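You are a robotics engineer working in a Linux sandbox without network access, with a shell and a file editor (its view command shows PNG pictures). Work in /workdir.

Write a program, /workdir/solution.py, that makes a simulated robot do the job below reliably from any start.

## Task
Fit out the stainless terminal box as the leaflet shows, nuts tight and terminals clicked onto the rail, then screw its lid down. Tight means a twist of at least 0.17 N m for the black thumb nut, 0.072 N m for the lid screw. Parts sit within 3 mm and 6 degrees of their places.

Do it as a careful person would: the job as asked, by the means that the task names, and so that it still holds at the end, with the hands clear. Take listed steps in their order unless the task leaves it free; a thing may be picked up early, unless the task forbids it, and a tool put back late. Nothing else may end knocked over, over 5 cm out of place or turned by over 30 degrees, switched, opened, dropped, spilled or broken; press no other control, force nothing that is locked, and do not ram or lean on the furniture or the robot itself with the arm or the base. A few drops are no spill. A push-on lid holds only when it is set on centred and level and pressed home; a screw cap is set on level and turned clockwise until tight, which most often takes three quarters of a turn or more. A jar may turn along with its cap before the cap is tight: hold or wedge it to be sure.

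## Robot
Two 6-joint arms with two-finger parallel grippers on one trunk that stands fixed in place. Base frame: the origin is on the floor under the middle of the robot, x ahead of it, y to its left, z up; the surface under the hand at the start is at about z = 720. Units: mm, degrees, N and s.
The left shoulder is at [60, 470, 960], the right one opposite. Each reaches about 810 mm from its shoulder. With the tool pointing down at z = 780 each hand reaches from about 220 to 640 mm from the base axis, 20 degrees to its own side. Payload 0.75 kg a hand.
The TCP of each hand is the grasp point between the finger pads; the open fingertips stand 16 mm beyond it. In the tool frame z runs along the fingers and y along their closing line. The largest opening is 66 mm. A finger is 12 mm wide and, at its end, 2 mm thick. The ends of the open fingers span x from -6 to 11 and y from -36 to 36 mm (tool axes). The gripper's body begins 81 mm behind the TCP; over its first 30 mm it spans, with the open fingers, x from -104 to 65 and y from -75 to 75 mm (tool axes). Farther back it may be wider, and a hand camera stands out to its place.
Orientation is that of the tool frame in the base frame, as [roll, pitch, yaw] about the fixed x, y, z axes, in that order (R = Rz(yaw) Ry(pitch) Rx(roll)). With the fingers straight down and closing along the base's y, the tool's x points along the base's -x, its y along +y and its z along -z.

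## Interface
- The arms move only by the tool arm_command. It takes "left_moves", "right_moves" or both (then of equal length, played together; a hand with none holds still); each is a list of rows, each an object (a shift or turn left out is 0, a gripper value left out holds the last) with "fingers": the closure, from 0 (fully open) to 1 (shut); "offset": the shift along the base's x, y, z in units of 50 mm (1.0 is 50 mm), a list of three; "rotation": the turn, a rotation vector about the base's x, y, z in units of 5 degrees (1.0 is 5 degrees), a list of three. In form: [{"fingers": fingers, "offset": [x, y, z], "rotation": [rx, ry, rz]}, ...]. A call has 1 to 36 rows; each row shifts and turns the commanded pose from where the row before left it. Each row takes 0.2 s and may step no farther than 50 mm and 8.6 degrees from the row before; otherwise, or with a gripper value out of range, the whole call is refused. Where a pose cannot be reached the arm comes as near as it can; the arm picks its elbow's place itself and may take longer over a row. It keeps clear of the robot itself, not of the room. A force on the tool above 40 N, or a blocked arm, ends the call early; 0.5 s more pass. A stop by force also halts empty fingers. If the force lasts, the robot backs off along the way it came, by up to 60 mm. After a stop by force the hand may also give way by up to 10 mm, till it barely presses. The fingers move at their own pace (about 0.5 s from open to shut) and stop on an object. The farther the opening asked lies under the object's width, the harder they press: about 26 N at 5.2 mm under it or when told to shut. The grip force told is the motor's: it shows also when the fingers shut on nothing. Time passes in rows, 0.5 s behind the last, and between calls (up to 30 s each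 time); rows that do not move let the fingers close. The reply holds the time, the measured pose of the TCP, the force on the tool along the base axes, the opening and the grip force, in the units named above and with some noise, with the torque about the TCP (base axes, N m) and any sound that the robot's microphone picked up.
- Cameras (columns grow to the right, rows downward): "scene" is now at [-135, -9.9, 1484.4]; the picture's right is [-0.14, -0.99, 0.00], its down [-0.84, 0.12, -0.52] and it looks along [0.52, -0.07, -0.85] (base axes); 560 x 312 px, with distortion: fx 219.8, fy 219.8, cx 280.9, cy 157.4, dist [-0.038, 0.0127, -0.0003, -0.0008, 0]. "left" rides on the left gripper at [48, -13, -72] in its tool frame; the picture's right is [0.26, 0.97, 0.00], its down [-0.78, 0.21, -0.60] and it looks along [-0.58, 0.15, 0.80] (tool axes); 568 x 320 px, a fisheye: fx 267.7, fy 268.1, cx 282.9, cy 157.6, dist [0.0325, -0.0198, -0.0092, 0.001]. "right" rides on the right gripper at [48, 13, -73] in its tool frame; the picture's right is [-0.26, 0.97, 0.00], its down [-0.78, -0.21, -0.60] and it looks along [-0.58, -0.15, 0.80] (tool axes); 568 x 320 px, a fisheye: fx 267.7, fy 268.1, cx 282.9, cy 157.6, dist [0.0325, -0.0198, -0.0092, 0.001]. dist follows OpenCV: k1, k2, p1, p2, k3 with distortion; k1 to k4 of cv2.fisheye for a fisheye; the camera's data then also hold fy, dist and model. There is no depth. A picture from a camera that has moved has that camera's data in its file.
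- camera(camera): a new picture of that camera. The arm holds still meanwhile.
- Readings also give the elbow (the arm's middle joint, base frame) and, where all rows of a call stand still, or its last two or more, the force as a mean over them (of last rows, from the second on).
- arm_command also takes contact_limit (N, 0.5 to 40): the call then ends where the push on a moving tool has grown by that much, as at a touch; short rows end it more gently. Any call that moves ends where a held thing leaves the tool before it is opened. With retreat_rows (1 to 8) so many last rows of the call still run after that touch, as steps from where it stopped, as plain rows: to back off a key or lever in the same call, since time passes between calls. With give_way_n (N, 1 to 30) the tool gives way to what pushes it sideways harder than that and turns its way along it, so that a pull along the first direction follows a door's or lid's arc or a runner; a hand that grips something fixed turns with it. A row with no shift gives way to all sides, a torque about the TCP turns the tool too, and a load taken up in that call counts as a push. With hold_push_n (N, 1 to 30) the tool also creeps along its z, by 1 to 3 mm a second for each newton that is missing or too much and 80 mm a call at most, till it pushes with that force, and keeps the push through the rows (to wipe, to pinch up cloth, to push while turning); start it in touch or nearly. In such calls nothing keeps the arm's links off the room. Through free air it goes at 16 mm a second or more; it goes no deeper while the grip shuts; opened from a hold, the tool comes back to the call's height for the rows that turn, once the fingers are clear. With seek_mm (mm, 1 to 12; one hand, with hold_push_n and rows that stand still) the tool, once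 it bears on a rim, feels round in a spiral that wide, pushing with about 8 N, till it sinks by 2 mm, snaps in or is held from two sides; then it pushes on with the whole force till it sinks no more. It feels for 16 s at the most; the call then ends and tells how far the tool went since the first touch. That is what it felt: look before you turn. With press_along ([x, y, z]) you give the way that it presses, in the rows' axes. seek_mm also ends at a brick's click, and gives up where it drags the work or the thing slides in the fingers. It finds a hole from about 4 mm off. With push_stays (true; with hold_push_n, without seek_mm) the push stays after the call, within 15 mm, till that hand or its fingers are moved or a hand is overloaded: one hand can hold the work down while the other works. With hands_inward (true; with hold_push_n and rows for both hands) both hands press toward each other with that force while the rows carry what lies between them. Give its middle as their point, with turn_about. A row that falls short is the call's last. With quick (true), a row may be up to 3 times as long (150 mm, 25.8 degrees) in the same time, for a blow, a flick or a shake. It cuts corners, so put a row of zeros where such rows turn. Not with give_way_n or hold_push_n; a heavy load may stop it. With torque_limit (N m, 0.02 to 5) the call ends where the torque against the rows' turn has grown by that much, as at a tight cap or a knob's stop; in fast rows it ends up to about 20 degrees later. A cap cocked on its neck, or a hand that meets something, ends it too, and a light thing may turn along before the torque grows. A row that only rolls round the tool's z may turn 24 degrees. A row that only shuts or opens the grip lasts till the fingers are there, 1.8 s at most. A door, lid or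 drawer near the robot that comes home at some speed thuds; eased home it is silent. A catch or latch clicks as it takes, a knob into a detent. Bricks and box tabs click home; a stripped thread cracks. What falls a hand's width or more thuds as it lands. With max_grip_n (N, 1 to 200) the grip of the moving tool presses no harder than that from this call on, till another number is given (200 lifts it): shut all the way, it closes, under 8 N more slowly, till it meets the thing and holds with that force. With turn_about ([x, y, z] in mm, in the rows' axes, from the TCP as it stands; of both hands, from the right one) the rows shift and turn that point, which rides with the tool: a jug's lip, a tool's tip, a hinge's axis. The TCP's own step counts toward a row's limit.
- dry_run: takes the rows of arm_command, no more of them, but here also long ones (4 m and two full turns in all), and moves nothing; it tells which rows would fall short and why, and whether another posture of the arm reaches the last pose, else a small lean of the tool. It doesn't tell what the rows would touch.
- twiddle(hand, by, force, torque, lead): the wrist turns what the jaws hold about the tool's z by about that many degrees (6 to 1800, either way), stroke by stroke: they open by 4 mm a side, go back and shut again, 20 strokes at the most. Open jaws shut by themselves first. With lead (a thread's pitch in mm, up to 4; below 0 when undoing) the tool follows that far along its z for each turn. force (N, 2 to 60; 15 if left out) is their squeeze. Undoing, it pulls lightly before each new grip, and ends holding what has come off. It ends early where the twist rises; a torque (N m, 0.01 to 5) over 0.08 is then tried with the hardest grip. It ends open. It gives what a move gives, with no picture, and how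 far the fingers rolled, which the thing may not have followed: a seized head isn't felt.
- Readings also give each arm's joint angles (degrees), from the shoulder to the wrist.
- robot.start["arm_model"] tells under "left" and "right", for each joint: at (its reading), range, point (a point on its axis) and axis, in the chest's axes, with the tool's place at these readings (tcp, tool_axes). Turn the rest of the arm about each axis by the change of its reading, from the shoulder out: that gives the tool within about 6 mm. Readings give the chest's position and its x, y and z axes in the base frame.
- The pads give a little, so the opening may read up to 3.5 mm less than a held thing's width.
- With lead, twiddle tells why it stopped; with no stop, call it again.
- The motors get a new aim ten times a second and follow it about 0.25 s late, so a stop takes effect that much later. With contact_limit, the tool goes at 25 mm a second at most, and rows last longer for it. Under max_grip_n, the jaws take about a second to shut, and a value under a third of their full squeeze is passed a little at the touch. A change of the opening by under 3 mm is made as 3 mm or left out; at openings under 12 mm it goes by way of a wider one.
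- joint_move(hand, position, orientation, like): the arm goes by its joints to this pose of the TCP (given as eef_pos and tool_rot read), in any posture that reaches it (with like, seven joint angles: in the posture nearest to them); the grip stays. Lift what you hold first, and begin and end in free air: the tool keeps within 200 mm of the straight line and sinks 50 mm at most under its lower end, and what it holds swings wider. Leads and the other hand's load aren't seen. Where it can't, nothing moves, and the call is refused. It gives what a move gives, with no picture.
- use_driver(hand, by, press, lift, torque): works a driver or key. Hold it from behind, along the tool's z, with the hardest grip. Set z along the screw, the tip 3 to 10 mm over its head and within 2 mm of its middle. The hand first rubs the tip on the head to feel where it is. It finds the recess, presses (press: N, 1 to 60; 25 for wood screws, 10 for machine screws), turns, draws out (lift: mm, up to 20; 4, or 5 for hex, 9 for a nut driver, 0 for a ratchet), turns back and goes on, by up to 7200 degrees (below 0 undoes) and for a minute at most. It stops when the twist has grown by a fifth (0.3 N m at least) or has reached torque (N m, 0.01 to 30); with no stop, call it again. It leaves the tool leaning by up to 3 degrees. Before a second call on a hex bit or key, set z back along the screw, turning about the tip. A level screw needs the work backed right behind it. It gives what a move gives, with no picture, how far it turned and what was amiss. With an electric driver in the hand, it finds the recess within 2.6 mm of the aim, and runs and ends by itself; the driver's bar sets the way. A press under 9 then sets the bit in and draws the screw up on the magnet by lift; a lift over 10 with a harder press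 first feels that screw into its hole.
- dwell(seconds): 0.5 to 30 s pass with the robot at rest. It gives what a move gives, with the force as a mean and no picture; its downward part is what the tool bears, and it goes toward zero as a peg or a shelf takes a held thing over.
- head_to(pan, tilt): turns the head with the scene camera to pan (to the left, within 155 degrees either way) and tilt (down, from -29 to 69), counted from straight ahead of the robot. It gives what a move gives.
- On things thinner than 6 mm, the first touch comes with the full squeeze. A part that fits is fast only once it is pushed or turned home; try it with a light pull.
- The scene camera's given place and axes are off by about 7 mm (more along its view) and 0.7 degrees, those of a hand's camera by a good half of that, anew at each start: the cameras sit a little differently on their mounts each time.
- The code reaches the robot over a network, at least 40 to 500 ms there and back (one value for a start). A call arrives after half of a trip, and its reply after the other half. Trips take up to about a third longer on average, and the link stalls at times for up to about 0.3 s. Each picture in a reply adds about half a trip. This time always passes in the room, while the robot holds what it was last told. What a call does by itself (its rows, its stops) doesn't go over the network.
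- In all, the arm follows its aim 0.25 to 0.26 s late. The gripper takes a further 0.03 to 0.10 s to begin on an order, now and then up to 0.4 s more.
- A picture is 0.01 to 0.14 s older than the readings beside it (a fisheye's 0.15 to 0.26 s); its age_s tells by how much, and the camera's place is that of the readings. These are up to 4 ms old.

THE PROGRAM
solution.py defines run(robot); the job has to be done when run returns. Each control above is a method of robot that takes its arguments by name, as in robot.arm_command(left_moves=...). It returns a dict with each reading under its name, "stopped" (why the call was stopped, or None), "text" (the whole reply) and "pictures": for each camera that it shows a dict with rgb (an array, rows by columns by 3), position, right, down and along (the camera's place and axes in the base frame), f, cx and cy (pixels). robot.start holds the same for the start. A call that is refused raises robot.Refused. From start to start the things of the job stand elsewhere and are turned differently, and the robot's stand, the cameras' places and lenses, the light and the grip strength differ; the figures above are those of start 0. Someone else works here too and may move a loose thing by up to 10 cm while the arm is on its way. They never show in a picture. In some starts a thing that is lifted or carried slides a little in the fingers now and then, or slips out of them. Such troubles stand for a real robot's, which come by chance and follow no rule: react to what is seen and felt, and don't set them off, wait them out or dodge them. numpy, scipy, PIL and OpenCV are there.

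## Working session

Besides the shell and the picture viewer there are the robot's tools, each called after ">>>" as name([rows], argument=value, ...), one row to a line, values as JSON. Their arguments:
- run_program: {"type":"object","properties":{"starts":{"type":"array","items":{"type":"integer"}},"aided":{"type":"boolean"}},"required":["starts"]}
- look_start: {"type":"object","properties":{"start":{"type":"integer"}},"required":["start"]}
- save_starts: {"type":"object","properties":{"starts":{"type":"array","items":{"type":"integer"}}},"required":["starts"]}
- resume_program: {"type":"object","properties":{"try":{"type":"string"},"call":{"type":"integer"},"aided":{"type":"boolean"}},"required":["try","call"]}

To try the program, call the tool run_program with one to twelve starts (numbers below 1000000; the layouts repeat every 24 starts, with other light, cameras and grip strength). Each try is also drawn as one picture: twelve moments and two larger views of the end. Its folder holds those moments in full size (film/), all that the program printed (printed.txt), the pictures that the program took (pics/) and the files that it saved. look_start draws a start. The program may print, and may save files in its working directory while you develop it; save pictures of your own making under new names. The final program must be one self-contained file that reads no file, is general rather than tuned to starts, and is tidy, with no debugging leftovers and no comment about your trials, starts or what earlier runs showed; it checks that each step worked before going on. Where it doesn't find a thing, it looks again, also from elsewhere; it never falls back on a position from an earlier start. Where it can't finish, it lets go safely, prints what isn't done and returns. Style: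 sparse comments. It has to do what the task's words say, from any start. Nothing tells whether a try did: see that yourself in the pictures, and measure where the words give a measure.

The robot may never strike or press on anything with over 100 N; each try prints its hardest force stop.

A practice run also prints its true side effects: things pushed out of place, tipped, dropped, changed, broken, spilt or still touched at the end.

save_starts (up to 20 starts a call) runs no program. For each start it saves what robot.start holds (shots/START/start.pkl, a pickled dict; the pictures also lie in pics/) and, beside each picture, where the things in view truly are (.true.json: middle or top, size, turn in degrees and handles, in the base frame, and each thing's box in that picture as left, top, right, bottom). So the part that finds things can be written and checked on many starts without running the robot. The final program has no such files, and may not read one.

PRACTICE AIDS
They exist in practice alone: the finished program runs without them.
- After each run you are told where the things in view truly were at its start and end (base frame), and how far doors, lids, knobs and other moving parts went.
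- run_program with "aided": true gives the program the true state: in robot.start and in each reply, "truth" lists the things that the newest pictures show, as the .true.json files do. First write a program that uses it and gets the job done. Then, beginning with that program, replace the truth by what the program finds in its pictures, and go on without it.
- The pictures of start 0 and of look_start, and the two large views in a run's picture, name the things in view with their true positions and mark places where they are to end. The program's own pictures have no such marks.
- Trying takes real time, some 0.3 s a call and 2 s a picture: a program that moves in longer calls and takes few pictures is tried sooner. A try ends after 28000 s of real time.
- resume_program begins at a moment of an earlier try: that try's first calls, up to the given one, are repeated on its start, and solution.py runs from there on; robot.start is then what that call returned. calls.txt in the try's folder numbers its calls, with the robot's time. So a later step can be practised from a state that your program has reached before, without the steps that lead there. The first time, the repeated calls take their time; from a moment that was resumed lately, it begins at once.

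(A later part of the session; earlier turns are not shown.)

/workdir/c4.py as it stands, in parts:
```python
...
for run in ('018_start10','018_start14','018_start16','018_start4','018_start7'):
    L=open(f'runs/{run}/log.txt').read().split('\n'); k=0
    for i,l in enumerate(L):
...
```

```bash
cd /workdir && grep -E "PROBE|PULL|TEXT twiddle|DRIVERPIC" runs/019_start*/log.txt | cut -c1-260 | sed 's#runs/019_##; s#/log.txt##' | head -120
```

```text
start27:127 286 PROBE start [] 0.2
start27:132 300 PROBE free lim 0  turned 180 w 7.8 M 0.09 grip 29.8 [] 0.1
start27:139 317 PROBE free lim 0  turned 180 w 7.8 M 0.07 grip 30.0 [] 0.0
start27:146 333 PROBE free lim 0  turned 180 w 7.8 M 0.05 grip 30.5 [] 0.0
start27:153 349 PROBE free lim 0  turned 180 w 7.8 M 0.07 grip 29.7 [] 0.1
start27:160 365 PROBE free lim 0  turned 180 w 7.8 M 0.07 grip 30.2 [] 0.0
start27:167 381 PROBE free lim 0  turned 180 w 7.8 M 0.09 grip 30.3 [] 0.0
start27:174 404 PROBE slow lim 0.025  turned 130 w 7.8 M 0.05 grip 30.2 [] 0.0
start27:181 428 PROBE slow lim 0.025  turned 130 w 7.8 M 0.07 grip 29.9 [] 0.0
start27:188 453 PROBE slow lim 0.025  turned 130 w 7.8 M 0.14 grip 29.7 [] 0.4
start27:197 467 PROBE slow lim 0.025 TORQUE turned 43 w 7.8 M -0.1 grip 30.4 [] 0.0
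start27:206 476 PROBE ladder lim 0.035 TORQUE turned 4 w 7.5 M -0.12 grip 29.6 [] 0.0
start27:212 483 PROBE ladder lim 0.05 TORQUE turned 2 w 7.5 M -0.1 grip 30.2 [] 0.0
start27:221 492 PROBE ladder lim 0.06 TORQUE turned 2 w 7.5 M -0.13 grip 30.2 [] 0.1
start27:227 510 PROBE ladder lim 0.07  turned 60 w 7.8 M 0.14 grip 30.0 [] 0.5
start27:234 522 PROBE plain lim 0  turned 90 w 7.8 M 0.1 grip 30.4 [] 0.1
start27:241 533 PROBE plain lim 0  turned 90 w 7.8 M 0.12 grip 29.7 [] 0.8
start27:248 544 PROBE press lim 0  turned 90 w 7.8 M 0.15 grip 30.4 [] 0.1
start27:254 556 PROBE quick lim 0  turned 150 w 7.8 M 0.13 grip 29.8 [] 0.0
start27:260 568 PROBE quicklim lim 0  turned 150 w 7.5 M 0.09 grip 29.7 [] 0.1
start27:264 586   TEXT twiddle the twist at the wrist rose to the torque asked for fingers rolled: 34.0 / strokes: 2 / stopped: the twist at the wrist rose to the torque asked for
start27:266 587 PROBE twiddle 0.072 [] 0.1
start27:270 605   TEXT twiddle the twist at the wrist rose to the torque asked for fingers rolled: 26.0 / strokes: 2 / stopped: the twist at the wrist rose to the torque asked for
start27:272 606 PROBE twiddle 0.1 [] 0.0
start27:277 617 PULL 0 [1.7, 0.1, -0.8] 7.8 0.0
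start27:278 618 PULL 3 [6.0, -5.0, -4.5] 7.8 -0.1
start27:279 619 PULL 6 [1.7, -1.2, -6.8] 7.8 -0.1
start27:280 620 PULL 9 [3.2, -1.8, -9.3] 7.8 0.0
start27:281 622 PULL 12 [12.0, -7.2, -9.9] 7.5 0.4
start27:282 623 PULL 15 [-2.6, 1.4, -10.5] 7.5 2.1
start27:283 624 PULL 18 [4.2, -3.1, -10.4] 7.5 7.4
start27:284 625 PULL 21 [0.0, -2.6, -9.6] 7.5 7.9
start27:285 626 PULL 24 [0.8, -2.0, -10.7] 7.5 8.4
start27:286 627 PULL 27 [4.7, -3.9, -12.7] 7.5 8.9
start27:287 629 PULL 30 [3.3, -3.7, -13.0] 7.5 11.1
start27:291 632 PROBE end [] 0.1
start28:49 196 DRIVERPIC
start28:51 200 DRIVERPIC
start28:53 206 DRIVERPIC
start28:134 372 PROBE start [] 0.1
start28:140 389 PROBE free lim 0  turned 180 w 7.8 M 0.04 grip 32.7 [] 0.0
start28:146 407 PROBE free lim 0  turned 180 w 7.8 M 0.09 grip 32.9 [] 0.1
start28:152 424 PROBE free lim 0  turned 180 w 7.8 M 0.06 grip 32.9 [] 0.0
start28:158 441 PROBE free lim 0  turned 180 w 7.8 M 0.08 grip 32.8 [] 0.0
start28:164 459 PROBE free lim 0  turned 180 w 7.8 M 0.05 grip 32.8 [] 0.0
start28:169 475 PROBE free lim 0  turned 180 w 7.8 M 0.06 grip 32.7 [] 0.1
start28:174 500 PROBE slow lim 0.025  turned 130 w 7.8 M 0.18 grip 33.4 [] 0.1
start28:183 518 PROBE slow lim 0.025 TORQUE turned 47 w 7.8 M -0.1 grip 33.0 [] 0.0
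start28:189 540 PROBE ladder lim 0.035  turned 60 w 7.8 M 0.1 grip 32.7 [] 0.8
start28:196 560 PROBE ladder lim 0.05  turned 60 w 7.8 M 0.07 grip 32.9 [] 0.1
start28:203 583 PROBE ladder lim 0.06  turned 60 w 7.8 M 0.05 grip 33.2 [] 0.3
start28:210 596 PROBE plain lim 0  turned 90 w 7.8 M 0.12 grip 33.1 [] 0.0
start28:217 610 PROBE plain lim 0  turned 90 w 7.8 M 0.12 grip 32.7 [] 0.0
start28:224 624 PROBE press lim 0  turned 90 w 7.5 M 0.09 grip 33.0 [] 0.3
start28:231 638 PROBE quick lim 0  turned 150 w 7.8 M 0.13 grip 33.2 [] 0.1
start28:238 653 PROBE quicklim lim 0  turned 150 w 7.8 M 0.17 grip 33.2 [] 0.1
start28:243 676   TEXT twiddle the twist at the wrist rose to the torque asked for fingers rolled: 52.0 / strokes: 2 / stopped: the twist at the wrist rose to the torque asked for
start28:245 677 PROBE twiddle 0.072 [] 0.0
start28:249 701   TEXT twiddle the twist at the wrist rose to the torque asked for fingers rolled: 26.0 / strokes: 2 / stopped: the twist at the wrist rose to the torque asked for
start28:251 702 PROBE twiddle 0.1 [] 0.0
start28:256 716 PULL 0 [2.3, -1.7, 1.6] 7.8 0.0
start28:257 718 PULL 3 [2.9, -1.9, -6.0] 7.8 0.1
start28:258 719 PULL 6 [3.0, -1.9, -9.1] 7.8 0.3
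start28:259 721 PULL 9 [0.6, -1.9, -9.3] 7.8 0.5
start28:260 722 PULL 12 [3.1, -4.0, -12.1] 7.8 1.2
start28:261 724 PULL 15 [-9.1, 3.6, -9.4] 7.8 3.4
start28:262 725 PULL 18 [0.8, -2.0, -9.4] 7.8 3.7
start28:263 727 PULL 21 [2.0, -1.9, -11.4] 7.8 3.9
start28:264 728 PULL 24 [-2.2, 0.4, -11.7] 7.8 4.7
start28:265 730 PULL 27 [-0.7, -2.1, -11.6] 7.5 5.7
start28:266 731 PULL 30 [-1.3, 0.2, -13.4] 7.5 6.9
start28:270 735 PROBE end [] 0.1
start33:139 327 PROBE start [] 0.1
start33:144 340 PROBE free lim 0  turned 120 w 7.8 M 0.04 grip 31.4 [] 0.1
start33:151 354 PROBE free lim 0  turned 120 w 7.8 M 0.1 grip 30.4 [] 0.1
start33:158 367 PROBE free lim 0  turned 120 w 7.8 M 0.08 grip 30.6 [] 0.1
start33:163 379 PROBE free lim 0  turned 120 w 7.6 M 0.13 grip 31.2 [] 0.1
start33:168 391 PROBE free lim 0  turned 120 w 7.9 M 0.06 grip 30.7 [] 0.1
start33:175 405 PROBE free lim 0  turned 120 w 7.9 M 0.05 grip 30.9 [] 0.1
start33:182 419 PROBE free lim 0  turned 120 w 7.8 M 0.11 grip 31.2 [] 0.0
start33:189 433 PROBE free lim 0  turned 120 w 7.8 M 0.11 grip 30.7 [] 0.0
start33:196 447 PROBE free lim 0  turned 120 w 7.9 M 0.04 grip 31.2 [] 0.0
start33:203 471 PROBE slow lim 0.025  turned 120 w 6.3 M 0.09 grip 31.0 [] 0.1
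start33:210 492 PROBE slow lim 0.025  turned 120 w 7.9 M 0.05 grip 31.4 [] 0.1
start33:217 515 PROBE slow lim 0.025  turned 120 w 7.6 M 0.13 grip 31.0 [] 0.1
start33:226 526 PROBE slow lim 0.025 TORQUE turned 7 w 7.5 M -0.1 grip 30.7 [] 0.0
start33:234 535 PROBE ladder lim 0.035 TORQUE turned 6 w 7.6 M -0.11 grip 31.2 [] 0.1
start33:242 546 PROBE ladder lim 0.05 TORQUE turned 8 w 7.3 M -0.08 grip 31.1 [] 0.1
start33:249 567 PROBE ladder lim 0.06  turned 60 w 7.5 M 0.11 grip 30.6 [] 0.1
start33:256 580 PROBE plain lim 0  turned 90 w 7.8 M 0.14 grip 31.3 [] 0.1
start33:263 592 PROBE plain lim 0  turned 90 w 7.8 M 0.15 grip 30.3 [] 0.1
start33:270 604 PROBE press lim 0  turned 90 w 7.8 M 0.15 grip 30.9 [] 0.1
start33:276 615 PROBE quick lim 0  turned 120 w 7.5 M 0.16 grip 31.4 [] 0.0
start33:285 629 PROBE quicklim lim 0 the held thing left the tool; the comman turned 80 w 0.0 M -0.05 grip 30.8 [] 0.1
start33:290 635 PULL 0 [6.2, -6.2, 4.6] 7.9 -0.1
start33:291 636 PULL 3 [5.4, -6.9, -3.8] 7.9 -0.0
start33:292 638 PULL 6 [5.0, -4.4, -7.4] 7.9 -0.0
start33:293 639 PULL 9 [12.2, -12.7, -8.1] 7.9 0.0
start33:294 640 PULL 12 [2.1, -3.5, -10.2] 7.9 2.0
start33:295 641 PULL 15 [15.3, -16.8, -11.7] 7.9 2.4
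start33:296 643 PULL 18 [19.1, -21.0, -10.2] 7.8 2.4
start33:297 644 PULL 21 [12.9, -14.7, -16.0] 7.9 2.7
start33:298 645 PULL 24 [5.1, -6.2, -14.9] 7.8 8.5
start33:299 647 PULL 27 [17.7, -21.1, -15.2] 7.8 8.8
start33:300 648 PULL 30 [21.7, -25.5, -14.9] 7.8 8.7
start34:112 299 PROBE start [] 0.0
start34:117 315 PROBE free lim 0  turned 180 w 7.8 M 0.05 grip 33.2 [] 0.0
start34:121 330 PROBE free lim 0  turned 180 w 7.8 M 0.09 grip 33.1 [] 0.0
start34:126 346 PROBE free lim 0  turned 180 w 7.8 M 0.06 grip 33.3 [] 0.1
start34:132 363 PROBE free lim 0  turned 180 w 7.8 M 0.04 grip 32.8 [] 0.0
start34:137 379 PROBE free lim 0  turned 180 w 7.8 M 0.07 grip 33.3 [] 0.1
start34:141 394 PROBE free lim 0  turned 180 w 7.8 M 0.02 grip 32.8 [] 0.1
start34:150 408 PROBE slow lim 0.025 TORQUE turned 25 w 7.8 M -0.11 grip 33.0 [] 0.0
start34:158 421 PROBE ladder lim 0.035 TORQUE turned 12 w 7.8 M -0.1 grip 33.2 [] 0.1
start34:164 441 PROBE ladder lim 0.05  turned 60 w 7.8 M 0.05 grip 33.2 [] 0.0
start34:169 462 PROBE ladder lim 0.06  turned 60 w 7.8 M 0.07 grip 32.5 [] 0.0
start34:175 474 PROBE plain lim 0  turned 90 w 7.8 M 0.02 grip 33.7 [] 0.0
start34:181 486 PROBE plain lim 0  turned 90 w 7.8 M 0.06 grip 32.8 [] 0.2
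start34:188 499 PROBE press lim 0  turned 90 w 7.8 M 0.15 grip 33.2 [] 0.1
start34:194 512 PROBE quick lim 0  turned 150 w 7.8 M 0.13 grip 33.5 [] 0.1
```

```bash
cd /workdir && cat exp6.py && cat harness.py
```

```text
from harness import *
import harness
def tests(b,hole,n):
    frame,local=b.lid,shift(*hole,LID_THICKNESS); thing=b.fastener(frame,local); terrain=b.terrain(thing)
    cost,arm,grasp,first,last=job.best_stroke(terrain,b.arms,frame.pose()@local,SCREW_TURNING,15); full=first-last
    def tools(span=full,step=7.6): span=min(span,full); return np.array([frame.pose()@local@spin(z=a)@grasp.tool for a in np.linspace(first,first-span,int(span/step)+2)])
    arm.opening=15; b.go(arm,b.hover(terrain,arm,tools()[0],30)); b.look(arm,[b.box,frame]); arm.line(shift(z=5)@tools()[0],learn=True)
    def ready(): arm.settle(shift(z=1.5)@tools()[0],1.3,1.5,2.5,tries=3,learn=False)
    def probe(tag):
        o=b.robot.camera(camera=arm.side); tr=o['truth']['things'] if isinstance(o['truth'],dict) else o['truth']; p=(frame.pose()@local)[:2,3]
        say('PROBE',tag,[(u['centre'][2],u['yaw']) for u in tr if 'screw' in u['name'] and np.linalg.norm(u['centre'][:2]-p)<15],arm.reply[arm.side+'_grip_force'])
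    def stroke(tag,span,step,lim=0,press=1.5,**k):
        ready(); path=arm.solve(tools(span,step)); hit=''
        try:
            arm.follow(path[[0]*4],1,push=-press*EZ,jaws=(3,0)); g=arm.reply[arm.side+'_grip_force']
            if k:
                aims=[q+arm.aim-path[0] for q in path]; T=forward(np.array(aims)); rows=[{'offset':(d[:3]/50).tolist(),'rotation':(d[3:]/5).tolist(),'fingers':1} for d in (gap(v,u) for u,v in zip(T,T[1:]))]
                r=b.robot.arm_command(**{arm.side+'_moves':rows},**k); arm.read(r); arm.aim=aims[-1]
                if r['stopped']: arm.aim=arm.q; raise Trouble(r['stopped'])
            else: arm.follow(path[1:],push=-press*EZ,**({'torque_limit':lim} if lim else {}))
        except Trouble as e: hit='TORQUE' if 'torque' in str(e) else str(e)[30:70]
        w,M=arm.width,arm.reply[arm.side+'_torque'][2]; at=np.abs(path-arm.q).sum(1).argmin()
        if hit: arm.jaws(15); arm.anchor()
        back=arm.solve(tools(span)); arm.follow(np.r_[[arm.q],back[np.abs(back-arm.q).sum(1).argmin()::-1]],1,push=0.7*EZ,jaws=(1,15))
        probe(f'{tag} lim {lim} {hit} turned {at*min(span,full)/(len(path)-1):.0f} w {w} M {M} grip {g}'); return hit
    probe('start'); turned=0
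    while turned+full<=3.1*360: stroke('free',full,7.6); turned+=full
    while turned<5.5*360:
        turned+=min(full,130)
        if stroke('slow',130,3.7,0.025)=='TORQUE': break
    for lim in (0.035,0.05,0.06,0.07,0.08,0.1):
        if stroke('ladder',60,2,lim)!='TORQUE' and lim>0.055: break
    stroke('plain',90,7.6); stroke('plain',90,7.6); stroke('press',90,7.6,press=5); stroke('quick',150,24,quick=True); stroke('quicklim',150,24,quick=True,torque_limit=0.08)
    if abs(grasp.tool[2,0])<0.05:
        for tq in (0.072,0.1):
            arm.settle(tools()[len(tools())//2]@shift(x=3),1,1,2.5,tries=3,learn=False) if tq>0.08 else (arm.follow(arm.solve(shift(z=1.5)@tools())[:len(tools())//2]),arm.settle(tools()[len(tools())//2]@shift(x=3),1,1,2.5,tries=3,learn=False))
            try:
                r=b.robot.twiddle(hand=arm.side,by=120,force=60,torque=tq,lead=0.7); arm.read(r); arm.aim=arm.q; arm.opening=max(arm.width,15); arm.anchor(); probe(f'twiddle {tq}')
            except b.robot.Refused: pass
        arm.opening=15; arm.line(shift(z=6)@arm.pose()); arm.line(shift(z=6)@tools()[0])
    ready(); arm.follow(arm.solve(tools())[[0]*4],1,push=-1.5*EZ,jaws=(3,0)); q=arm.q; z=arm.pose()[2,3]
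    try:
        for F in range(0,32,3):
            arm.follow([q],2,push=F*EZ); say('PULL',F,arm.reply[arm.side+'_ft_force'],arm.width,f'{arm.pose()[2,3]-z:.1f}')
            if arm.width<4: break
    except Trouble as e: say('PULL slipped at',F)
    arm.jaws(15); b.lift_clear(arm); probe('end')
def task(b,n):
    b.attempt(b.survey,2)
    if n%24 in (4,17):
        taken=[]
        for _ in range(3):
            arm,q,_=b.vantage(b.arms,apply(b.stand.pose(),[(0,0,z) for z in range(80,235,15)]),330,taken,occlusion=False); taken.append(q); b.go(arm,q); b.look(arm); say('DRIVERPIC')
    b.attempt(b.fit_lid,3)
    for i,h in enumerate(LID_HOLES):
        ok=b.attempt(partial(b.start_screw,h),4)
        if ok and i==0: b.attempt(partial(tests,b,h,n),1); say('TESTS OVER')
    say('ALL DONE')
"""Development only: logging, overlays, saved states, watchdog."""
import os,sys,time,threading,pickle,io,traceback
import numpy as np, cv2
import job, dev
from job import *
T0=time.time(); LOG=None; R=None
def say(*a):
    LOG.write(f"{R.n} {R.t:.0f} "+' '.join(str(x) for x in a)+'\n'); LOG.flush()
def f1(v,n=1): return '['+' '.join(f'{x:.{n}f}' for x in np.ravel(v))+']'
class Spy:
    def __init__(s,robot,n=0): s.r=robot; s.start=robot.start; s.Refused=robot.Refused; s.n=n; s.t=0; s.rec=[]; s.pics=0; s.side=None
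    def __getattr__(s,name):
        fn=getattr(s.r,name)
        def call(**k):
            if time.time()-T0>s.limit: raise SystemExit('time limit')
            s.n+=1
            try: o=fn(**k)
            except s.Refused as e: say('REFUSED',name,str(e)[:200]); raise
            s.t=o.get('time',s.t); s.pics+=name=='camera'
            if name=='camera' and o.get('truth'):
                tr=o['truth']['things'] if isinstance(o['truth'],dict) else o['truth']
                tr=[u for u in tr if u['foot_top_z'][0]>721 and 'driver' not in u['name']]
                if tr: say('  TRUE',' | '.join(f"{u['name'][-9:]} {f1(u['centre'],0)} y{u['yaw']:.0f} t{u['tilt']}" for u in tr))
            if name!='camera':
                t=o.get('text','')
                extra=[l for l in t.split('\n') if l and not any(l.startswith(p) for p in ('time','left_','right_','chest','head','left joints','right joints')) and 'joints allow' not in l and 'stops so far' not in l]
                if extra or o.get('stopped'): say('  TEXT',name,o.get('stopped'),' / '.join(extra)[:400])
            return o
        return call
SHARED={id(v):k for k,v in vars(job).items() if isinstance(v,Kind)}
SHARED.update({id(v.model):k+'.model' for k,v in vars(job).items() if isinstance(v,Kind)})
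def dumps(b):
    f=io.BytesIO(); p=pickle.Pickler(f); p.persistent_id=lambda o:'robot' if o is b.robot else 'none' if o is getattr(b,'view',0) else SHARED.get(id(o)); 
    for v in b.lenses.values():
        for k in ('grid','blind'): v.__dict__.pop(k,None)
        v.image=v.rgb=v.source=None
    p.dump(b); return f.getvalue()
def loads(data,robot):
    u=pickle.Unpickler(io.BytesIO(data)); u.persistent_load=lambda k:robot if k=='robot' else None if k=='none' else eval(k,vars(job)); return u.load()
def save(b,tag=''):
    open(f'state_{R.n}.pkl','wb').write(dumps(b)); say('STATE',R.n,tag)
def wrap_method(cls,name,after=None,before=None):
    fn=getattr(cls,name)
    def w(self,*a,**k):
        if before: before(self,*a,**k)
        try: r=fn(self,*a,**k)
        except Trouble as e:
            if not getattr(e,'told',0): say('TROUBLE in',name,':',e); e.told=1
            raise
        if after: after(r,self,*a,**k)
        return r
    setattr(cls,name,w)
def lean(T): return f'{np.degrees(np.arcsin(T[2,0])):.0f}'
DUMPS=[0]
def install():
    study=Bench.study
    def st(b,view,first,find):
        t=time.process_time(); data=dumps(b); was={id(u) for u in b.known()}; dev.tracks()
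        r=study(b,view,first,find)
        new=[f'+{u}{f1(u.middle(),0)}' for u in b.known() if id(u) not in was]+[f'-{u}' for u in b.things if id(u) in was and u.parent is None]
        h=view.arm.held
        say(f'  look {view.arm.side[0]} {time.process_time()-t:.1f}s',dev.tracks()[:200],*new,('inhand '+f1(gap(h.local,inv(view.arm.grasp.tool)))) if h else '')
        cv2.imwrite(f'ov/{R.n:04d}.jpg',dev.draw(view,b),[cv2.IMWRITE_JPEG_QUALITY,80])
        if (ALL or not all(r.get(u) for u in first) or any(x[0]=='-' for x in new)) and DUMPS[0]<(400 if ALL else 40):
            DUMPS[0]+=1; pickle.dump((data,view.arm.side,view.source,[b.things.index(u) for u in first],find),open(f'ov/{R.n:04d}.pkl','wb'))
        return r
    Bench.study=st
    init=View.__init__
    def vi(s,picture,*a,**k): init(s,picture,*a,**k); s.source=picture if s.rgb is not None and not isinstance(s,dict) else None
    View.__init__=vi
    send=Arm.send
    def sd(a,aims,*x,**k):
        q0=a.q
        try: send(a,aims,*x,**k)
        finally: R.rec.append((R.n,a.side,q0,np.array(aims[-1]),a.q,a.sag(a.q),a.lag.copy(),a.reply[a.side+'_ft_force'],a.reply[a.side+'_torque'],a.width,a.opening,a.load,len(aims)))
    Arm.send=sd
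    wrap_method(Arm,'line',lambda r,a,T,*x,**k:say('   line',f1(gap(a.pose(),T))))
    wrap_method(Arm,'settle',lambda r,a,T,*x,**k:say('   settle',r,f1(gap(a.pose(),T))))
    wrap_method(Arm,'jaws',lambda r,a,o,**k:say(f'   jaws {o:.1f} -> {a.width} {a.reply[a.side+"_grip_force"]}N'))
    wrap_method(Handler,'go',lambda r,b,a,q,*x,**k:say('  go',a.side[0],f1(q,0),f1(gap(a.pose(),a.poses(q)))))
    wrap_method(Handler,'pick',before=lambda b,t,m:say(f' PICK {t} {f1(t.middle(),0)} {m.arm.side} cost {m.cost:.1f} lean {lean(t.pose()@m.twin@m.grasp.approach)} w {m.grasp.width:.0f} final {m.final} square {m.grasp.square}'))
    wrap_method(Handler,'set_down',before=lambda b,a,p:say(f' SET {f1(p[:3,3],0)} lean {lean(p@a.grasp.tool)}'))
    wrap_method(Job,'lower',lambda r,b,a,s,to,*x,**k:say(f'  lower to {to:.1f}: {r} h {b.height(a.held,s):.1f}',f1(gap(a.held.pose(),s.pose()@a.twin))))
    wrap_method(Job,'wiggle',lambda r,b,a,s,*x,**k:say(f'  wiggle {x}: h {b.height(a.held,s):.1f}',f1(gap(a.held.pose(),s.pose()@a.twin))))
    wrap_method(Handler,'agreement',lambda r,b,v,s:(say('  calib',v[0].arm.side,f1(r,2)),dev.tracks()))
    wrap_method(Handler,'peer',lambda r,b,p,*a:say(f' PEER {f1(p,0)} {r}'))
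    wrap_method(Handler,'glance',lambda r,b,*a:say('  glance',dev.tracks()))
    wrap_method(Handler,'sweep',lambda r,b,t,l:say(f' SWEPT {t}',t.last_seen),lambda b,t,l:say(f' SWEEP {t}',f1(t.middle(),0)))
    wrap_method(Handler,'slide',lambda r,b,a,T,w,p:say(' SLID',f1(w,0),f1(gap(a.pose(),pose(w)@T))))
    wrap_method(Job,'free_screws',lambda r,b:say('DONE free_screws',*[f1(t.middle(),0) for t in b.screws if t.parent]),lambda b:say('STEP free_screws'))
    attempt=Job.attempt
    def at(b,step,tries=8):
        def guarded():
            try: step()
            except ValueError: say('TROUBLE ValueError',traceback.format_exc()[-700:]); raise
        return attempt(b,guarded,tries)
    Job.attempt=at
    for n in ('fetch','search','calibrate','locate','recover','lift_clear'): wrap_method(Handler,n)
    for n in ('insert',): wrap_method(Job,n)
    wrap_method(Job,'press',lambda r,b,a,f:say(f'  press {f}: {a.snapped()}'))
    wrap_method(Job,'check',lambda r,b,a,t,s:say(f'  CHECK {t}',f1(gap(t.within(s.frame),s.local))))
    for n in [n for n in vars(Job) if n.startswith(('fit_','start_','tighten_'))]:
        wrap_method(Job,n,lambda r,b,*a,n=n:(say('DONE',n,*a,'lags',*[f1(u.lag[:,0],2) for u in b.arms]),save(b)),lambda b,*a,n=n:say('STEP',n,*a))
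    bs=job.best_stroke
    def bs2(*a): r=bs(*a); say(f' STROKE {r[1].side} cost {r[0]:.1f} span {r[3]-r[4]} gcost {r[2].cost} lean {lean(r[2].tool)}'); return r
    job.best_stroke=bs2
    stroke=Job.stroke
    def st2(b,arm,path,bear,twist):
        n=len(R.rec); r=stroke(b,arm,path,bear,twist); u=[x for x in R.rec[n:] if x[10]==0][-1]; T=arm.poses(u[4])
        say(f'   stroke lim {twist:.2f} {r} tw {np.dot(u[8],T[:3,2]):.3f} Mz {u[8][2]:.3f} lag6 {(u[3]-u[4])[5]:.2f} w {u[9]} at {np.abs(path-u[4]).sum(1).argmin()}/{len(path)-1} low {corner(arm,T):.1f} back {corner(arm,arm.pose()):.1f}'); return r
    Job.stroke=st2
    wrap_method(Handler,'straddle',lambda r,b,a,s,g:say(f'  STRADDLE corner {corner(a,a.pose()):.1f} screw in tool',f1(gap(s.within(a.tool),inv(g.tool)))))
    wrap_method(Handler,'gauge',lambda r,b,a:say('  GAUGE',f1(gap(a.held.local,inv(a.grasp.tool))),f'like {b.likeness(b.view,a.held)} insert lean {np.degrees(np.arcsin(a.grasp.tool[2,0])):.0f}'))
    wrap_method(Handler,'drag',lambda r,b,t:say(f' DRAGGED {t} to',f1(t.last_seen,0)),lambda b,t:say(f' DRAG {t}',f1(t.middle(),0)))
    wrap_method(Handler,'make_room',lambda r,b,t,*a:say(f' MAKE ROOM {t} {r}'))
    wrap_method(Job,'survey',lambda r,b:(say('missing',[str(u) for u in b.things if u.parent is None],dev.compare(b,dev.truth(START%24))),save(b,'surveyed')))
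def corner(a,T): return apply(T,[(x,y*a.width/2,15.3) for x in (-1.2,8.9) for y in SIGNS])[:,2].min()-720
ALL=False
def main(robot,task,limit=1500,state=None,all_looks=False):
    global LOG,R,ALL,START
    ALL=all_looks
    t=threading.Timer(limit+200,lambda:os._exit(3)); t.daemon=True; t.start()
    os.makedirs('ov',exist_ok=True); LOG=open('log.txt','w'); R=Spy(robot,int(state.split('_')[-1][:-4]) if state else 0); R.limit=limit
    install(); n=int(os.getcwd().split('start')[-1].split('_')[0]); b=None; START=n
    try:
        b=loads(open('/workdir/runs/'+state,'rb').read(),R) if state else Job(R)
        task(b,n)
    except BaseException as e:
        say(traceback.format_exc()[-1500:]); print('ENDED:',repr(e)[:200])
        if b: save(b,'at the end')
    finally:
        t.cancel(); pickle.dump(R.rec,open('rec.pkl','wb')); print(f'calls {R.n} pics {R.pics} robot {R.t:.0f}s real {time.time()-T0:.0f}s cpu {time.process_time():.0f}s')
```

```bash
cd /workdir && for s in 34 35 36 38 41 43 44; do echo "== $s"; grep -E "PROBE (slow.*TORQUE|ladder|plain|press|quick)|TEXT twiddle" runs/019_start$s/log.txt | cut -c1-130 | sed 's/the twist at the wrist rose to the torque asked for/ROSE/g'; grep PULL runs/019_start$s/log.txt | awk '{printf "%s:%s/%s ", $4,$7,$9}'; echo; done; ls runs/019_start27; cat runs/019_start27/printed.txt | head; ls runs | tail -15
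```

```text
== 34
150 408 PROBE slow lim 0.025 TORQUE turned 25 w 7.8 M -0.11 grip 33.0 [] 0.0
158 421 PROBE ladder lim 0.035 TORQUE turned 12 w 7.8 M -0.1 grip 33.2 [] 0.1
164 441 PROBE ladder lim 0.05  turned 60 w 7.8 M 0.05 grip 33.2 [] 0.0
169 462 PROBE ladder lim 0.06  turned 60 w 7.8 M 0.07 grip 32.5 [] 0.0
175 474 PROBE plain lim 0  turned 90 w 7.8 M 0.02 grip 33.7 [] 0.0
181 486 PROBE plain lim 0  turned 90 w 7.8 M 0.06 grip 32.8 [] 0.2
188 499 PROBE press lim 0  turned 90 w 7.8 M 0.15 grip 33.2 [] 0.1
194 512 PROBE quick lim 0  turned 150 w 7.8 M 0.13 grip 33.5 [] 0.1
201 526 PROBE quicklim lim 0 TORQUE turned 129 w 7.8 M -0.1 grip 32.3 [] 0.1
205 546   TEXT twiddle ROSE fingers rolled: 11.0 / strokes: 2 / stopped: the twist 
210 592   TEXT twiddle None fingers rolled: 120.0 / strokes: 5
0:-0.7]/0.1 
== 35
252 594 PROBE slow lim 0.025 TORQUE turned 32 w 8.0 M -0.08 grip 30.9 [] 0.1
258 611 PROBE ladder lim 0.035 TORQUE turned 41 w 7.5 M -0.09 grip 30.7 [] 0.0
262 630 PROBE ladder lim 0.05  turned 60 w 7.5 M 0.04 grip 31.4 [] 0.1
269 652 PROBE ladder lim 0.06  turned 60 w 7.5 M 0.05 grip 30.8 [] 0.1
276 666 PROBE plain lim 0  turned 90 w 7.5 M 0.15 grip 31.8 [] 0.1
283 679 PROBE plain lim 0  turned 90 w 7.5 M 0.11 grip 31.1 [] 0.0
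290 693 PROBE press lim 0  turned 90 w 7.5 M 0.15 grip 31.1 [] 0.1
297 707 PROBE quick lim 0  turned 150 w 7.5 M 0.1 grip 30.7 [] 0.1
303 721 PROBE quicklim lim 0  turned 150 w 7.5 M 0.18 grip 30.5 [] 0.0
0:-3.7]/0.1 3:-6.7]/0.9 6:-7.6]/1.3 9:-9.5]/1.5 12:-9.0]/0.3 15:-10.5]/0.7 18:-13.2]/1.5 21:-14.7]/1.9 24:-14.1]/7.9 27:-15.9]/9.6 30:-14.4]/18.7 
== 36
208 448 PROBE slow lim 0.025 TORQUE turned 4 w 7.8 M -0.11 grip 33.0 [] 0.2
214 468 PROBE ladder lim 0.035  turned 60 w 7.8 M 0.07 grip 32.7 [] 0.1
220 487 PROBE ladder lim 0.05  turned 60 w 7.8 M 0.08 grip 33.4 [] 0.1
226 506 PROBE ladder lim 0.06  turned 60 w 7.9 M 0.1 grip 33.2 [] 0.0
233 518 PROBE plain lim 0  turned 90 w 7.8 M 0.1 grip 33.3 [] 0.0
240 529 PROBE plain lim 0  turned 90 w 7.8 M 0.07 grip 32.4 [] 0.0
247 541 PROBE press lim 0  turned 90 w 7.7 M 0.14 grip 32.7 [] 0.1
254 553 PROBE quick lim 0  turned 150 w 7.9 M 0.17 grip 33.2 [] 0.0
263 568 PROBE quicklim lim 0 TORQUE turned 129 w 7.8 M -0.1 grip 32.9 [] 0.1
267 586   TEXT twiddle ROSE fingers rolled: 43.0 / strokes: 2 / stopped: the twist 
273 603   TEXT twiddle ROSE fingers rolled: 29.0 / strokes: 2 / stopped: the twist 
0:-1.2]/0.1 3:-7.0]/0.2 6:-8.1]/0.4 9:-9.7]/1.3 12:-8.8]/1.4 15:-12.2]/1.8 18:-9.0]/1.8 21:-11.4]/2.1 24:-13.8]/3.7 27:-13.9]/4.2 30:-14.7]/5.9 
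== 38
213 593 PROBE slow lim 0.025 TORQUE turned 4 w 8.1 M -0.13 grip 23.2 [] 0.3
220 602 PROBE ladder lim 0.035 TORQUE turned 2 w 8.1 M -0.14 grip 23.2 [] 0.1
228 616 PROBE ladder lim 0.05 TORQUE turned 19 w 7.6 M -0.01 grip 24.4 [] 0.1
235 626 PROBE ladder lim 0.06 TORQUE turned 10 w 7.6 M -0.12 grip 24.4 [] 0.1
240 646 PROBE ladder lim 0.07  turned 60 w 7.6 M 0.11 grip 24.4 [] 0.0
245 657 PROBE plain lim 0  turned 90 w 7.8 M 0.1 grip 23.9 [] 0.1
250 668 PROBE plain lim 0  turned 90 w 7.8 M 0.12 grip 24.0 [] 0.0
255 679 PROBE press lim 0  turned 90 w 7.8 M 0.11 grip 24.0 [] 0.1
260 691 PROBE quick lim 0  turned 150 w 7.6 M 0.08 grip 24.3 [] 0.1
267 706 PROBE quicklim lim 0  turned 150 w 7.6 M 0.05 grip 23.8 [] 0.0
0:3.9]/-0.0 3:5.3]/0.1 6:-2.7]/0.7 9:-6.4]/0.3 12:-8.4]/0.5 15:-9.8]/1.1 18:-11.4]/2.5 21:-12.5]/2.8 24:-13.1]/3.3 27:-13.8]/4.1 30:-15.7]/4.6 
== 41
184 468 PROBE slow lim 0.025 TORQUE turned 108 w 7.3 M -0.16 grip 30.7 [] 0.0
192 481 PROBE ladder lim 0.035 TORQUE turned 19 w 7.3 M -0.13 grip 31.0 [] 0.1
200 496 PROBE ladder lim 0.05 TORQUE turned 27 w 7.3 M -0.06 grip 30.6 [] 0.1
208 510 PROBE ladder lim 0.06 TORQUE turned 29 w 7.3 M -0.08 grip 30.9 [] 0.0
216 526 PROBE ladder lim 0.07 TORQUE turned 33 w 7.3 M -0.14 grip 31.1 [] 0.0
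224 543 PROBE ladder lim 0.08 TORQUE turned 35 w 7.3 M -0.11 grip 31.0 [] 0.2
229 561 PROBE ladder lim 0.1  turned 60 w 7.3 M 0.07 grip 31.3 [] 0.0
235 572 PROBE plain lim 0  turned 90 w 7.3 M 0.15 grip 31.0 [] 0.1
239 582 PROBE plain lim 0  turned 90 w 7.7 M 0.13 grip 31.4 [] 0.1
246 594 PROBE press lim 0  turned 90 w 7.7 M 0.17 grip 30.7 [] 0.0
253 608 PROBE quick lim 0  turned 150 w 7.3 M 0.09 grip 31.6 [] 0.1
262 624 PROBE quicklim lim 0 TORQUE turned 129 w 7.3 M -0.1 grip 31.0 [] 0.0
265 649   TEXT twiddle ROSE fingers rolled: 62.0 / strokes: 2 / stopped: the twist 
271 693   TEXT twiddle the arm has no room for the strokes fingers rolled: 75.0 / strokes: 5 / stopped: the arm has no room for th
0:-1.2]/-1.5 
== 43
205 502 PROBE slow lim 0.025 TORQUE turned 11 w 7.5 M -0.12 grip 29.0 [] 0.0
214 512 PROBE ladder lim 0.035 TORQUE turned 4 w 7.8 M -0.16 grip 28.8 [] 0.0
221 532 PROBE ladder lim 0.05  turned 60 w 7.5 M 0.09 grip 29.4 [] 0.0
230 552 PROBE ladder lim 0.06 TORQUE turned 48 w 7.5 M -0.1 grip 29.0 [] 0.1
239 572 PROBE ladder lim 0.07 TORQUE turned 52 w 7.5 M -0.09 grip 28.8 [] 0.0
246 591 PROBE ladder lim 0.08  turned 60 w 7.5 M 0.14 grip 28.7 [] 0.5
253 602 PROBE plain lim 0  turned 90 w 7.5 M 0.11 grip 29.4 [] 0.1
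260 614 PROBE plain lim 0  turned 90 w 7.5 M 0.15 grip 28.9 [] 0.5
267 625 PROBE press lim 0  turned 90 w 7.5 M 0.11 grip 29.1 [] 0.5
274 637 PROBE quick lim 0  turned 150 w 7.5 M 0.1 grip 29.2 [] 0.0
283 652 PROBE quicklim lim 0 the held thing left the tool; the comman turned 150 w 0.0 M 0.01 grip 28.7 [] 0.4
0:-0.1]/0.1 3:-7.0]/1.9 6:-2.5]/0.2 9:-6.8]/0.3 12:-7.1]/6.2 15:-6.1]/6.2 18:-8.3]/1.7 21:-11.5]/1.8 24:-5.6]/12.0 27:-10.3]/12.1 30:-7.4]/9.6 
== 44
318 696 PROBE slow lim 0.025 TORQUE turned 36 w 7.8 M -0.1 grip 26.2 [] 0.0
325 712 PROBE ladder lim 0.035 TORQUE turned 29 w 7.8 M -0.09 grip 26.0 [] 0.1
332 730 PROBE ladder lim 0.05 TORQUE turned 45 w 8.0 M -0.04 grip 25.6 [] 0.0
339 740 PROBE ladder lim 0.06 TORQUE turned 12 w 8.0 M -0.11 grip 26.0 [] 0.1
343 758 PROBE ladder lim 0.07  turned 60 w 8.0 M 0.1 grip 25.5 [] 0.2
350 770 PROBE plain lim 0  turned 90 w 8.0 M 0.11 grip 26.0 [] 0.2
355 781 PROBE plain lim 0  turned 90 w 7.4 M 0.11 grip 26.2 [] 0.4
362 793 PROBE press lim 0  turned 90 w 7.4 M 0.11 grip 26.0 [] 0.1
366 803 PROBE quick lim 0  turned 150 w 8.0 M 0.14 grip 25.8 [] 0.1
373 816 PROBE quicklim lim 0  turned 150 w 7.6 M 0.14 grip 25.9 [] 0.1
0:2.6]/0.1 3:-7.8]/1.6 6:0.0]/0.4 9:-6.7]/3.9 12:-4.1]/4.0 15:-6.2]/4.1 18:-6.0]/4.1 21:-11.4]/4.9 24:-10.7]/14.2 27:-5.4]/14.3 30:-14.3]/15.3 
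calls.txt
film
film.png
log.txt
ov
pics
printed.txt
rec.pkl
solution.py
state_123.pkl
state_344.pkl
state_417.pkl
state_45.pkl
state_589.pkl
state_74.pkl
calls 589 pics 109 robot 1087s real 1800s cpu 131s
018_start4
018_start7
018_start9
019_start27
019_start28
019_start33
019_start34
019_start35
019_start36
019_start38
019_start39
019_start41
019_start43
019_start44
019_start47
```

```bash
cd /workdir && sed -n 195,292p runs/019_start27/log.txt | cut -c1-220 | grep -v settle | head -70
```

```text
248 544 PROBE press lim 0  turned 90 w 7.8 M 0.15 grip 30.4 [] 0.1
254 556   TRUE nless lid [464 51 804] y-90 t0
254 556 PROBE quick lim 0  turned 150 w 7.8 M 0.13 grip 29.8 [] 0.0
260 568   TRUE nless lid [464 51 804] y-90 t0
260 568 PROBE quicklim lim 0  turned 150 w 7.5 M 0.09 grip 29.7 [] 0.1
264 586   TEXT twiddle the twist at the wrist rose to the torque asked for fingers rolled: 34.0 / strokes: 2 / stopped: the twist at the wrist rose to the torque asked for
266 587   TRUE nless lid [464 50 804] y-90 t0
266 587 PROBE twiddle 0.072 [] 0.1
270 605   TEXT twiddle the twist at the wrist rose to the torque asked for fingers rolled: 26.0 / strokes: 2 / stopped: the twist at the wrist rose to the torque asked for
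272 606   TRUE nless lid [464 50 804] y-90 t0
272 606 PROBE twiddle 0.1 [] 0.0
273 606    line [-0.6 0.0 -3.4 0.2 0.4 0.0]
274 613    line [-2.6 2.4 -4.8 0.8 0.8 0.1]
277 617 PULL 0 [1.7, 0.1, -0.8] 7.8 0.0
278 618 PULL 3 [6.0, -5.0, -4.5] 7.8 -0.1
279 619 PULL 6 [1.7, -1.2, -6.8] 7.8 -0.1
280 620 PULL 9 [3.2, -1.8, -9.3] 7.8 0.0
281 622 PULL 12 [12.0, -7.2, -9.9] 7.5 0.4
282 623 PULL 15 [-2.6, 1.4, -10.5] 7.5 2.1
283 624 PULL 18 [4.2, -3.1, -10.4] 7.5 7.4
284 625 PULL 21 [0.0, -2.6, -9.6] 7.5 7.9
285 626 PULL 24 [0.8, -2.0, -10.7] 7.5 8.4
286 627 PULL 27 [4.7, -3.9, -12.7] 7.5 8.9
287 629 PULL 30 [3.3, -3.7, -13.0] 7.5 11.1
288 630    jaws 15.0 -> 15.4 0.0N
291 632   TRUE nless lid [465 50 804] y-90 t0
291 632 PROBE end [] 0.1
291 632 TESTS OVER
291 632 STEP start_screw (108, -63)
291 632  PICK lid screw [306 -114 723] right cost 12.4 lean -28 w 8 final True square True
294 647   go r [41 45 79 27 75 -138] [-3.4 -2.5 -0.2 -0.3 0.2 -0.1]
295 647   TRUE nless lid [465 50 804] y-90 t0
295 647   look r 0.7s lid s 0.69/1/54 box 0.93/1/43 lid 0.91/5/17 rail 0.88/3/270 blue  0.89/3/171 thumb 0.74/5/112 cable 0.83/2/232 white 0.92/1/180 cable 0.87/3/183 
295 647  PICK lid screw [309 -114 723] right cost 12.7 lean -2 w 8 final False square True
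296 657   go r [54 32 99 3 47 62] [-2.5 -3.9 -3.1 -0.7 0.4 -0.1]
297 657   TRUE nless lid [465 50 804] y-90 t0
297 657   look r 1.1s fing 0.95/1/170 lid s 0.59/1/54 box 0.60/1/138 lid 0.70/3/78 screw 0.89/2/113 blue  0.91/3/133 white 0.86/1/186 blue  0.93/2/159 thumb 0.81/4/73 thumb 0.94/0/18 grey  0.89/1/81 green 0.89/1/91 grey 
298 660    jaws 19.0 -> 19.1 0.0N
299 661    line [-2.2 -1.8 -2.3 -0.2 0.3 -0.2]
301 663    line [-0.8 -0.9 -0.8 0.1 -0.1 -0.0]
302 663   TRUE nless lid [465 50 804] y-90 t0
302 663   glance lid s 0.53/1/64
306 666   TRUE nless lid [465 50 804] y-90 t0
306 666   glance lid s 0.47/0/64
306 666   STRADDLE corner 0.5 screw in tool [-0.3 0.3 -0.5 0.8 0.4 -0.1]
307 667    jaws 0.0 -> 7.8 30.4N
308 668    line [-1.7 -2.5 -1.5 0.0 -0.0 0.1]
308 668  SET [313 -151 724] lean -2
309 671   go r [51 31 106 3 42 114] [-2.2 -1.1 -0.6 -0.2 -0.1 0.2]
310 671   TRUE nless lid [465 50 804] y-90 t0
310 671   look r 0.4s lid s 0.62/2/56 box 0.49/1/40 screw 0.91/0/17 white 0.93/0/59 thumb 0.82/1/22 blue  0.90/0/45 inhand [-1.0 0.2 -0.9 0.0 0.8 0.3]
311 673    line [-0.5 -0.8 -1.1 -0.3 0.2 -0.1]
312 674    line [1.0 1.5 1.9 0.4 -0.2 -0.0]
313 675    jaws 19.0 -> 18.6 0.2N
314 677    line [0.9 -1.4 -0.2 -0.1 0.2 -0.3]
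315 677   TRUE nless lid [465 50 804] y-90 t0
315 677   look r 1.0s lid s 0.75/0/55 box 0.82/1/70 drive 0.83/0/38 white 0.95/3/63 grey  0.98/1/91 thumb 0.88/0/70 lid s 0.78/2/58 lid s 0.62/1/39 
315 677  PICK lid screw [310 -144 723] right cost 7.6 lean -39 w 8 final True square True
316 687   go r [28 32 114 60 49 -133] [-0.5 0.7 -0.2 0.3 0.4 0.5]
317 687   TRUE nless lid [465 50 804] y-90 t0
317 687   look r 0.9s fing 0.94/0/169 lid s 0.78/0/49 box 0.94/7/100 white 0.94/0/44 thumb 0.93/7/63 rail 0.91/2/139 cable 0.84/2/273 blue  0.95/1/48 thumb 0.74/2/38 cable 0.76/0/200 
318 689    jaws 19.0 -> 18.8 0.1N
319 690    line [3.7 -1.0 0.2 0.2 -0.3 -0.6]
321 692    line [1.2 0.4 0.2 0.2 0.2 -0.1]
322 692   TRUE nless lid [465 50 804] y-90 t0
322 692   glance lid s 0.58/3/50
325 694   TRUE nless lid [465 50 804] y-90 t0
325 694   glance lid s 0.44/1/47
325 694   STRADDLE corner 0.8 screw in tool [0.6 -0.1 0.2 0.7 -1.6 0.1]
326 695    jaws 0.0 -> 7.8 30.3N
```

```bash
cd /workdir && for s in 27 33 34 38; do echo "== $s"; grep "TRUE.*screw" runs/019_start$s/log.txt | cut -c1-200 | awk 'NR%4==1' | head -8; done; grep -n "Kind(" src/c_parts.py | cut -c1-170; grep -n -A22 "def follow" src/e_arm.py
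```

```text
== 27
== 33
== 34
== 38
94:BOX = Kind("box", box_model())
95:LEAFLET = Kind("leaflet", leaflet_model(), margin=10)
96:STRIP = Kind("screw strip", Model([block(-72, 72, -12, 12, 0, 12.5), Solid(block(-92, 92, -11, 11, 0, 7).points)], step=4))
97:STAND = Kind("driver stand", Model([block(-16, 16, -16, 16, 6, 78), block(-25, 25, -17, 17, 0, 6), Solid(cylinder(0, 0, 5, 78, 108, n=8).points),
99:PLATE = Kind(
105:RAIL = Kind(
110:LID = Kind(
116:TERMINAL = Kind(
123:NUT = Kind(
127:ENTRY = Kind(
134:SCREW = Kind(
151:    def follow(self, path, rest=0, push=None, learn=False, jaws=None, **options):
152-        """Leads the joints along a path, putting out a push; jaws = (n, opening) works the fingers after n postures."""
153-        start = at = self.q
154-        aims, way = [self.aim], np.zeros(6)
155-        for q, force in zip(path, np.broadcast_to(0 if push is None else push, (len(path), 3))):
156-            way = np.sign(q - at) * ((np.abs(q - at) > 0.06) | (way * (q - at) > 0))
157-            at = np.where(way, q, at)
158-            extra = self.torques(at, force, TIP) / self.STIFFNESS
159-            aims.append(at + self.sag(at) + extra + np.where(way, way, np.clip(extra / self.BAND, -1, 1)) * self.lag[:, 1])
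160-        n, opening = jaws or (0, self.opening)
161-        aims = aims[1:n + 1] + aims[n if jaws else 1:] + aims[-1:] * rest
162-        self.send(aims, [self.opening] * n + [opening] * (len(aims) - n), **options)
163-        self.lag_doubt[:, 0, 0] += min(0.14, 0.015 + 0.003 * np.abs(self.q - start).max()) ** 2
164-        if learn:
165-            self.learn(way * (way * (self.q - start) > 0.04), way)
166-
167-    def learn(self, went, way):
168-        """Sag and friction of each joint, from how far it came to rest behind its aim in free air."""
169-        behind = self.aim - self.q - self.sag(self.q)
170-        for j in range(6):
171-            h = np.array([1.0, way[j] or np.sign(behind[j])])
172-            miss = behind[j] - h[1] * self.lag[j, 1]
173-            if went[j] or miss * h[1] > 0:
```

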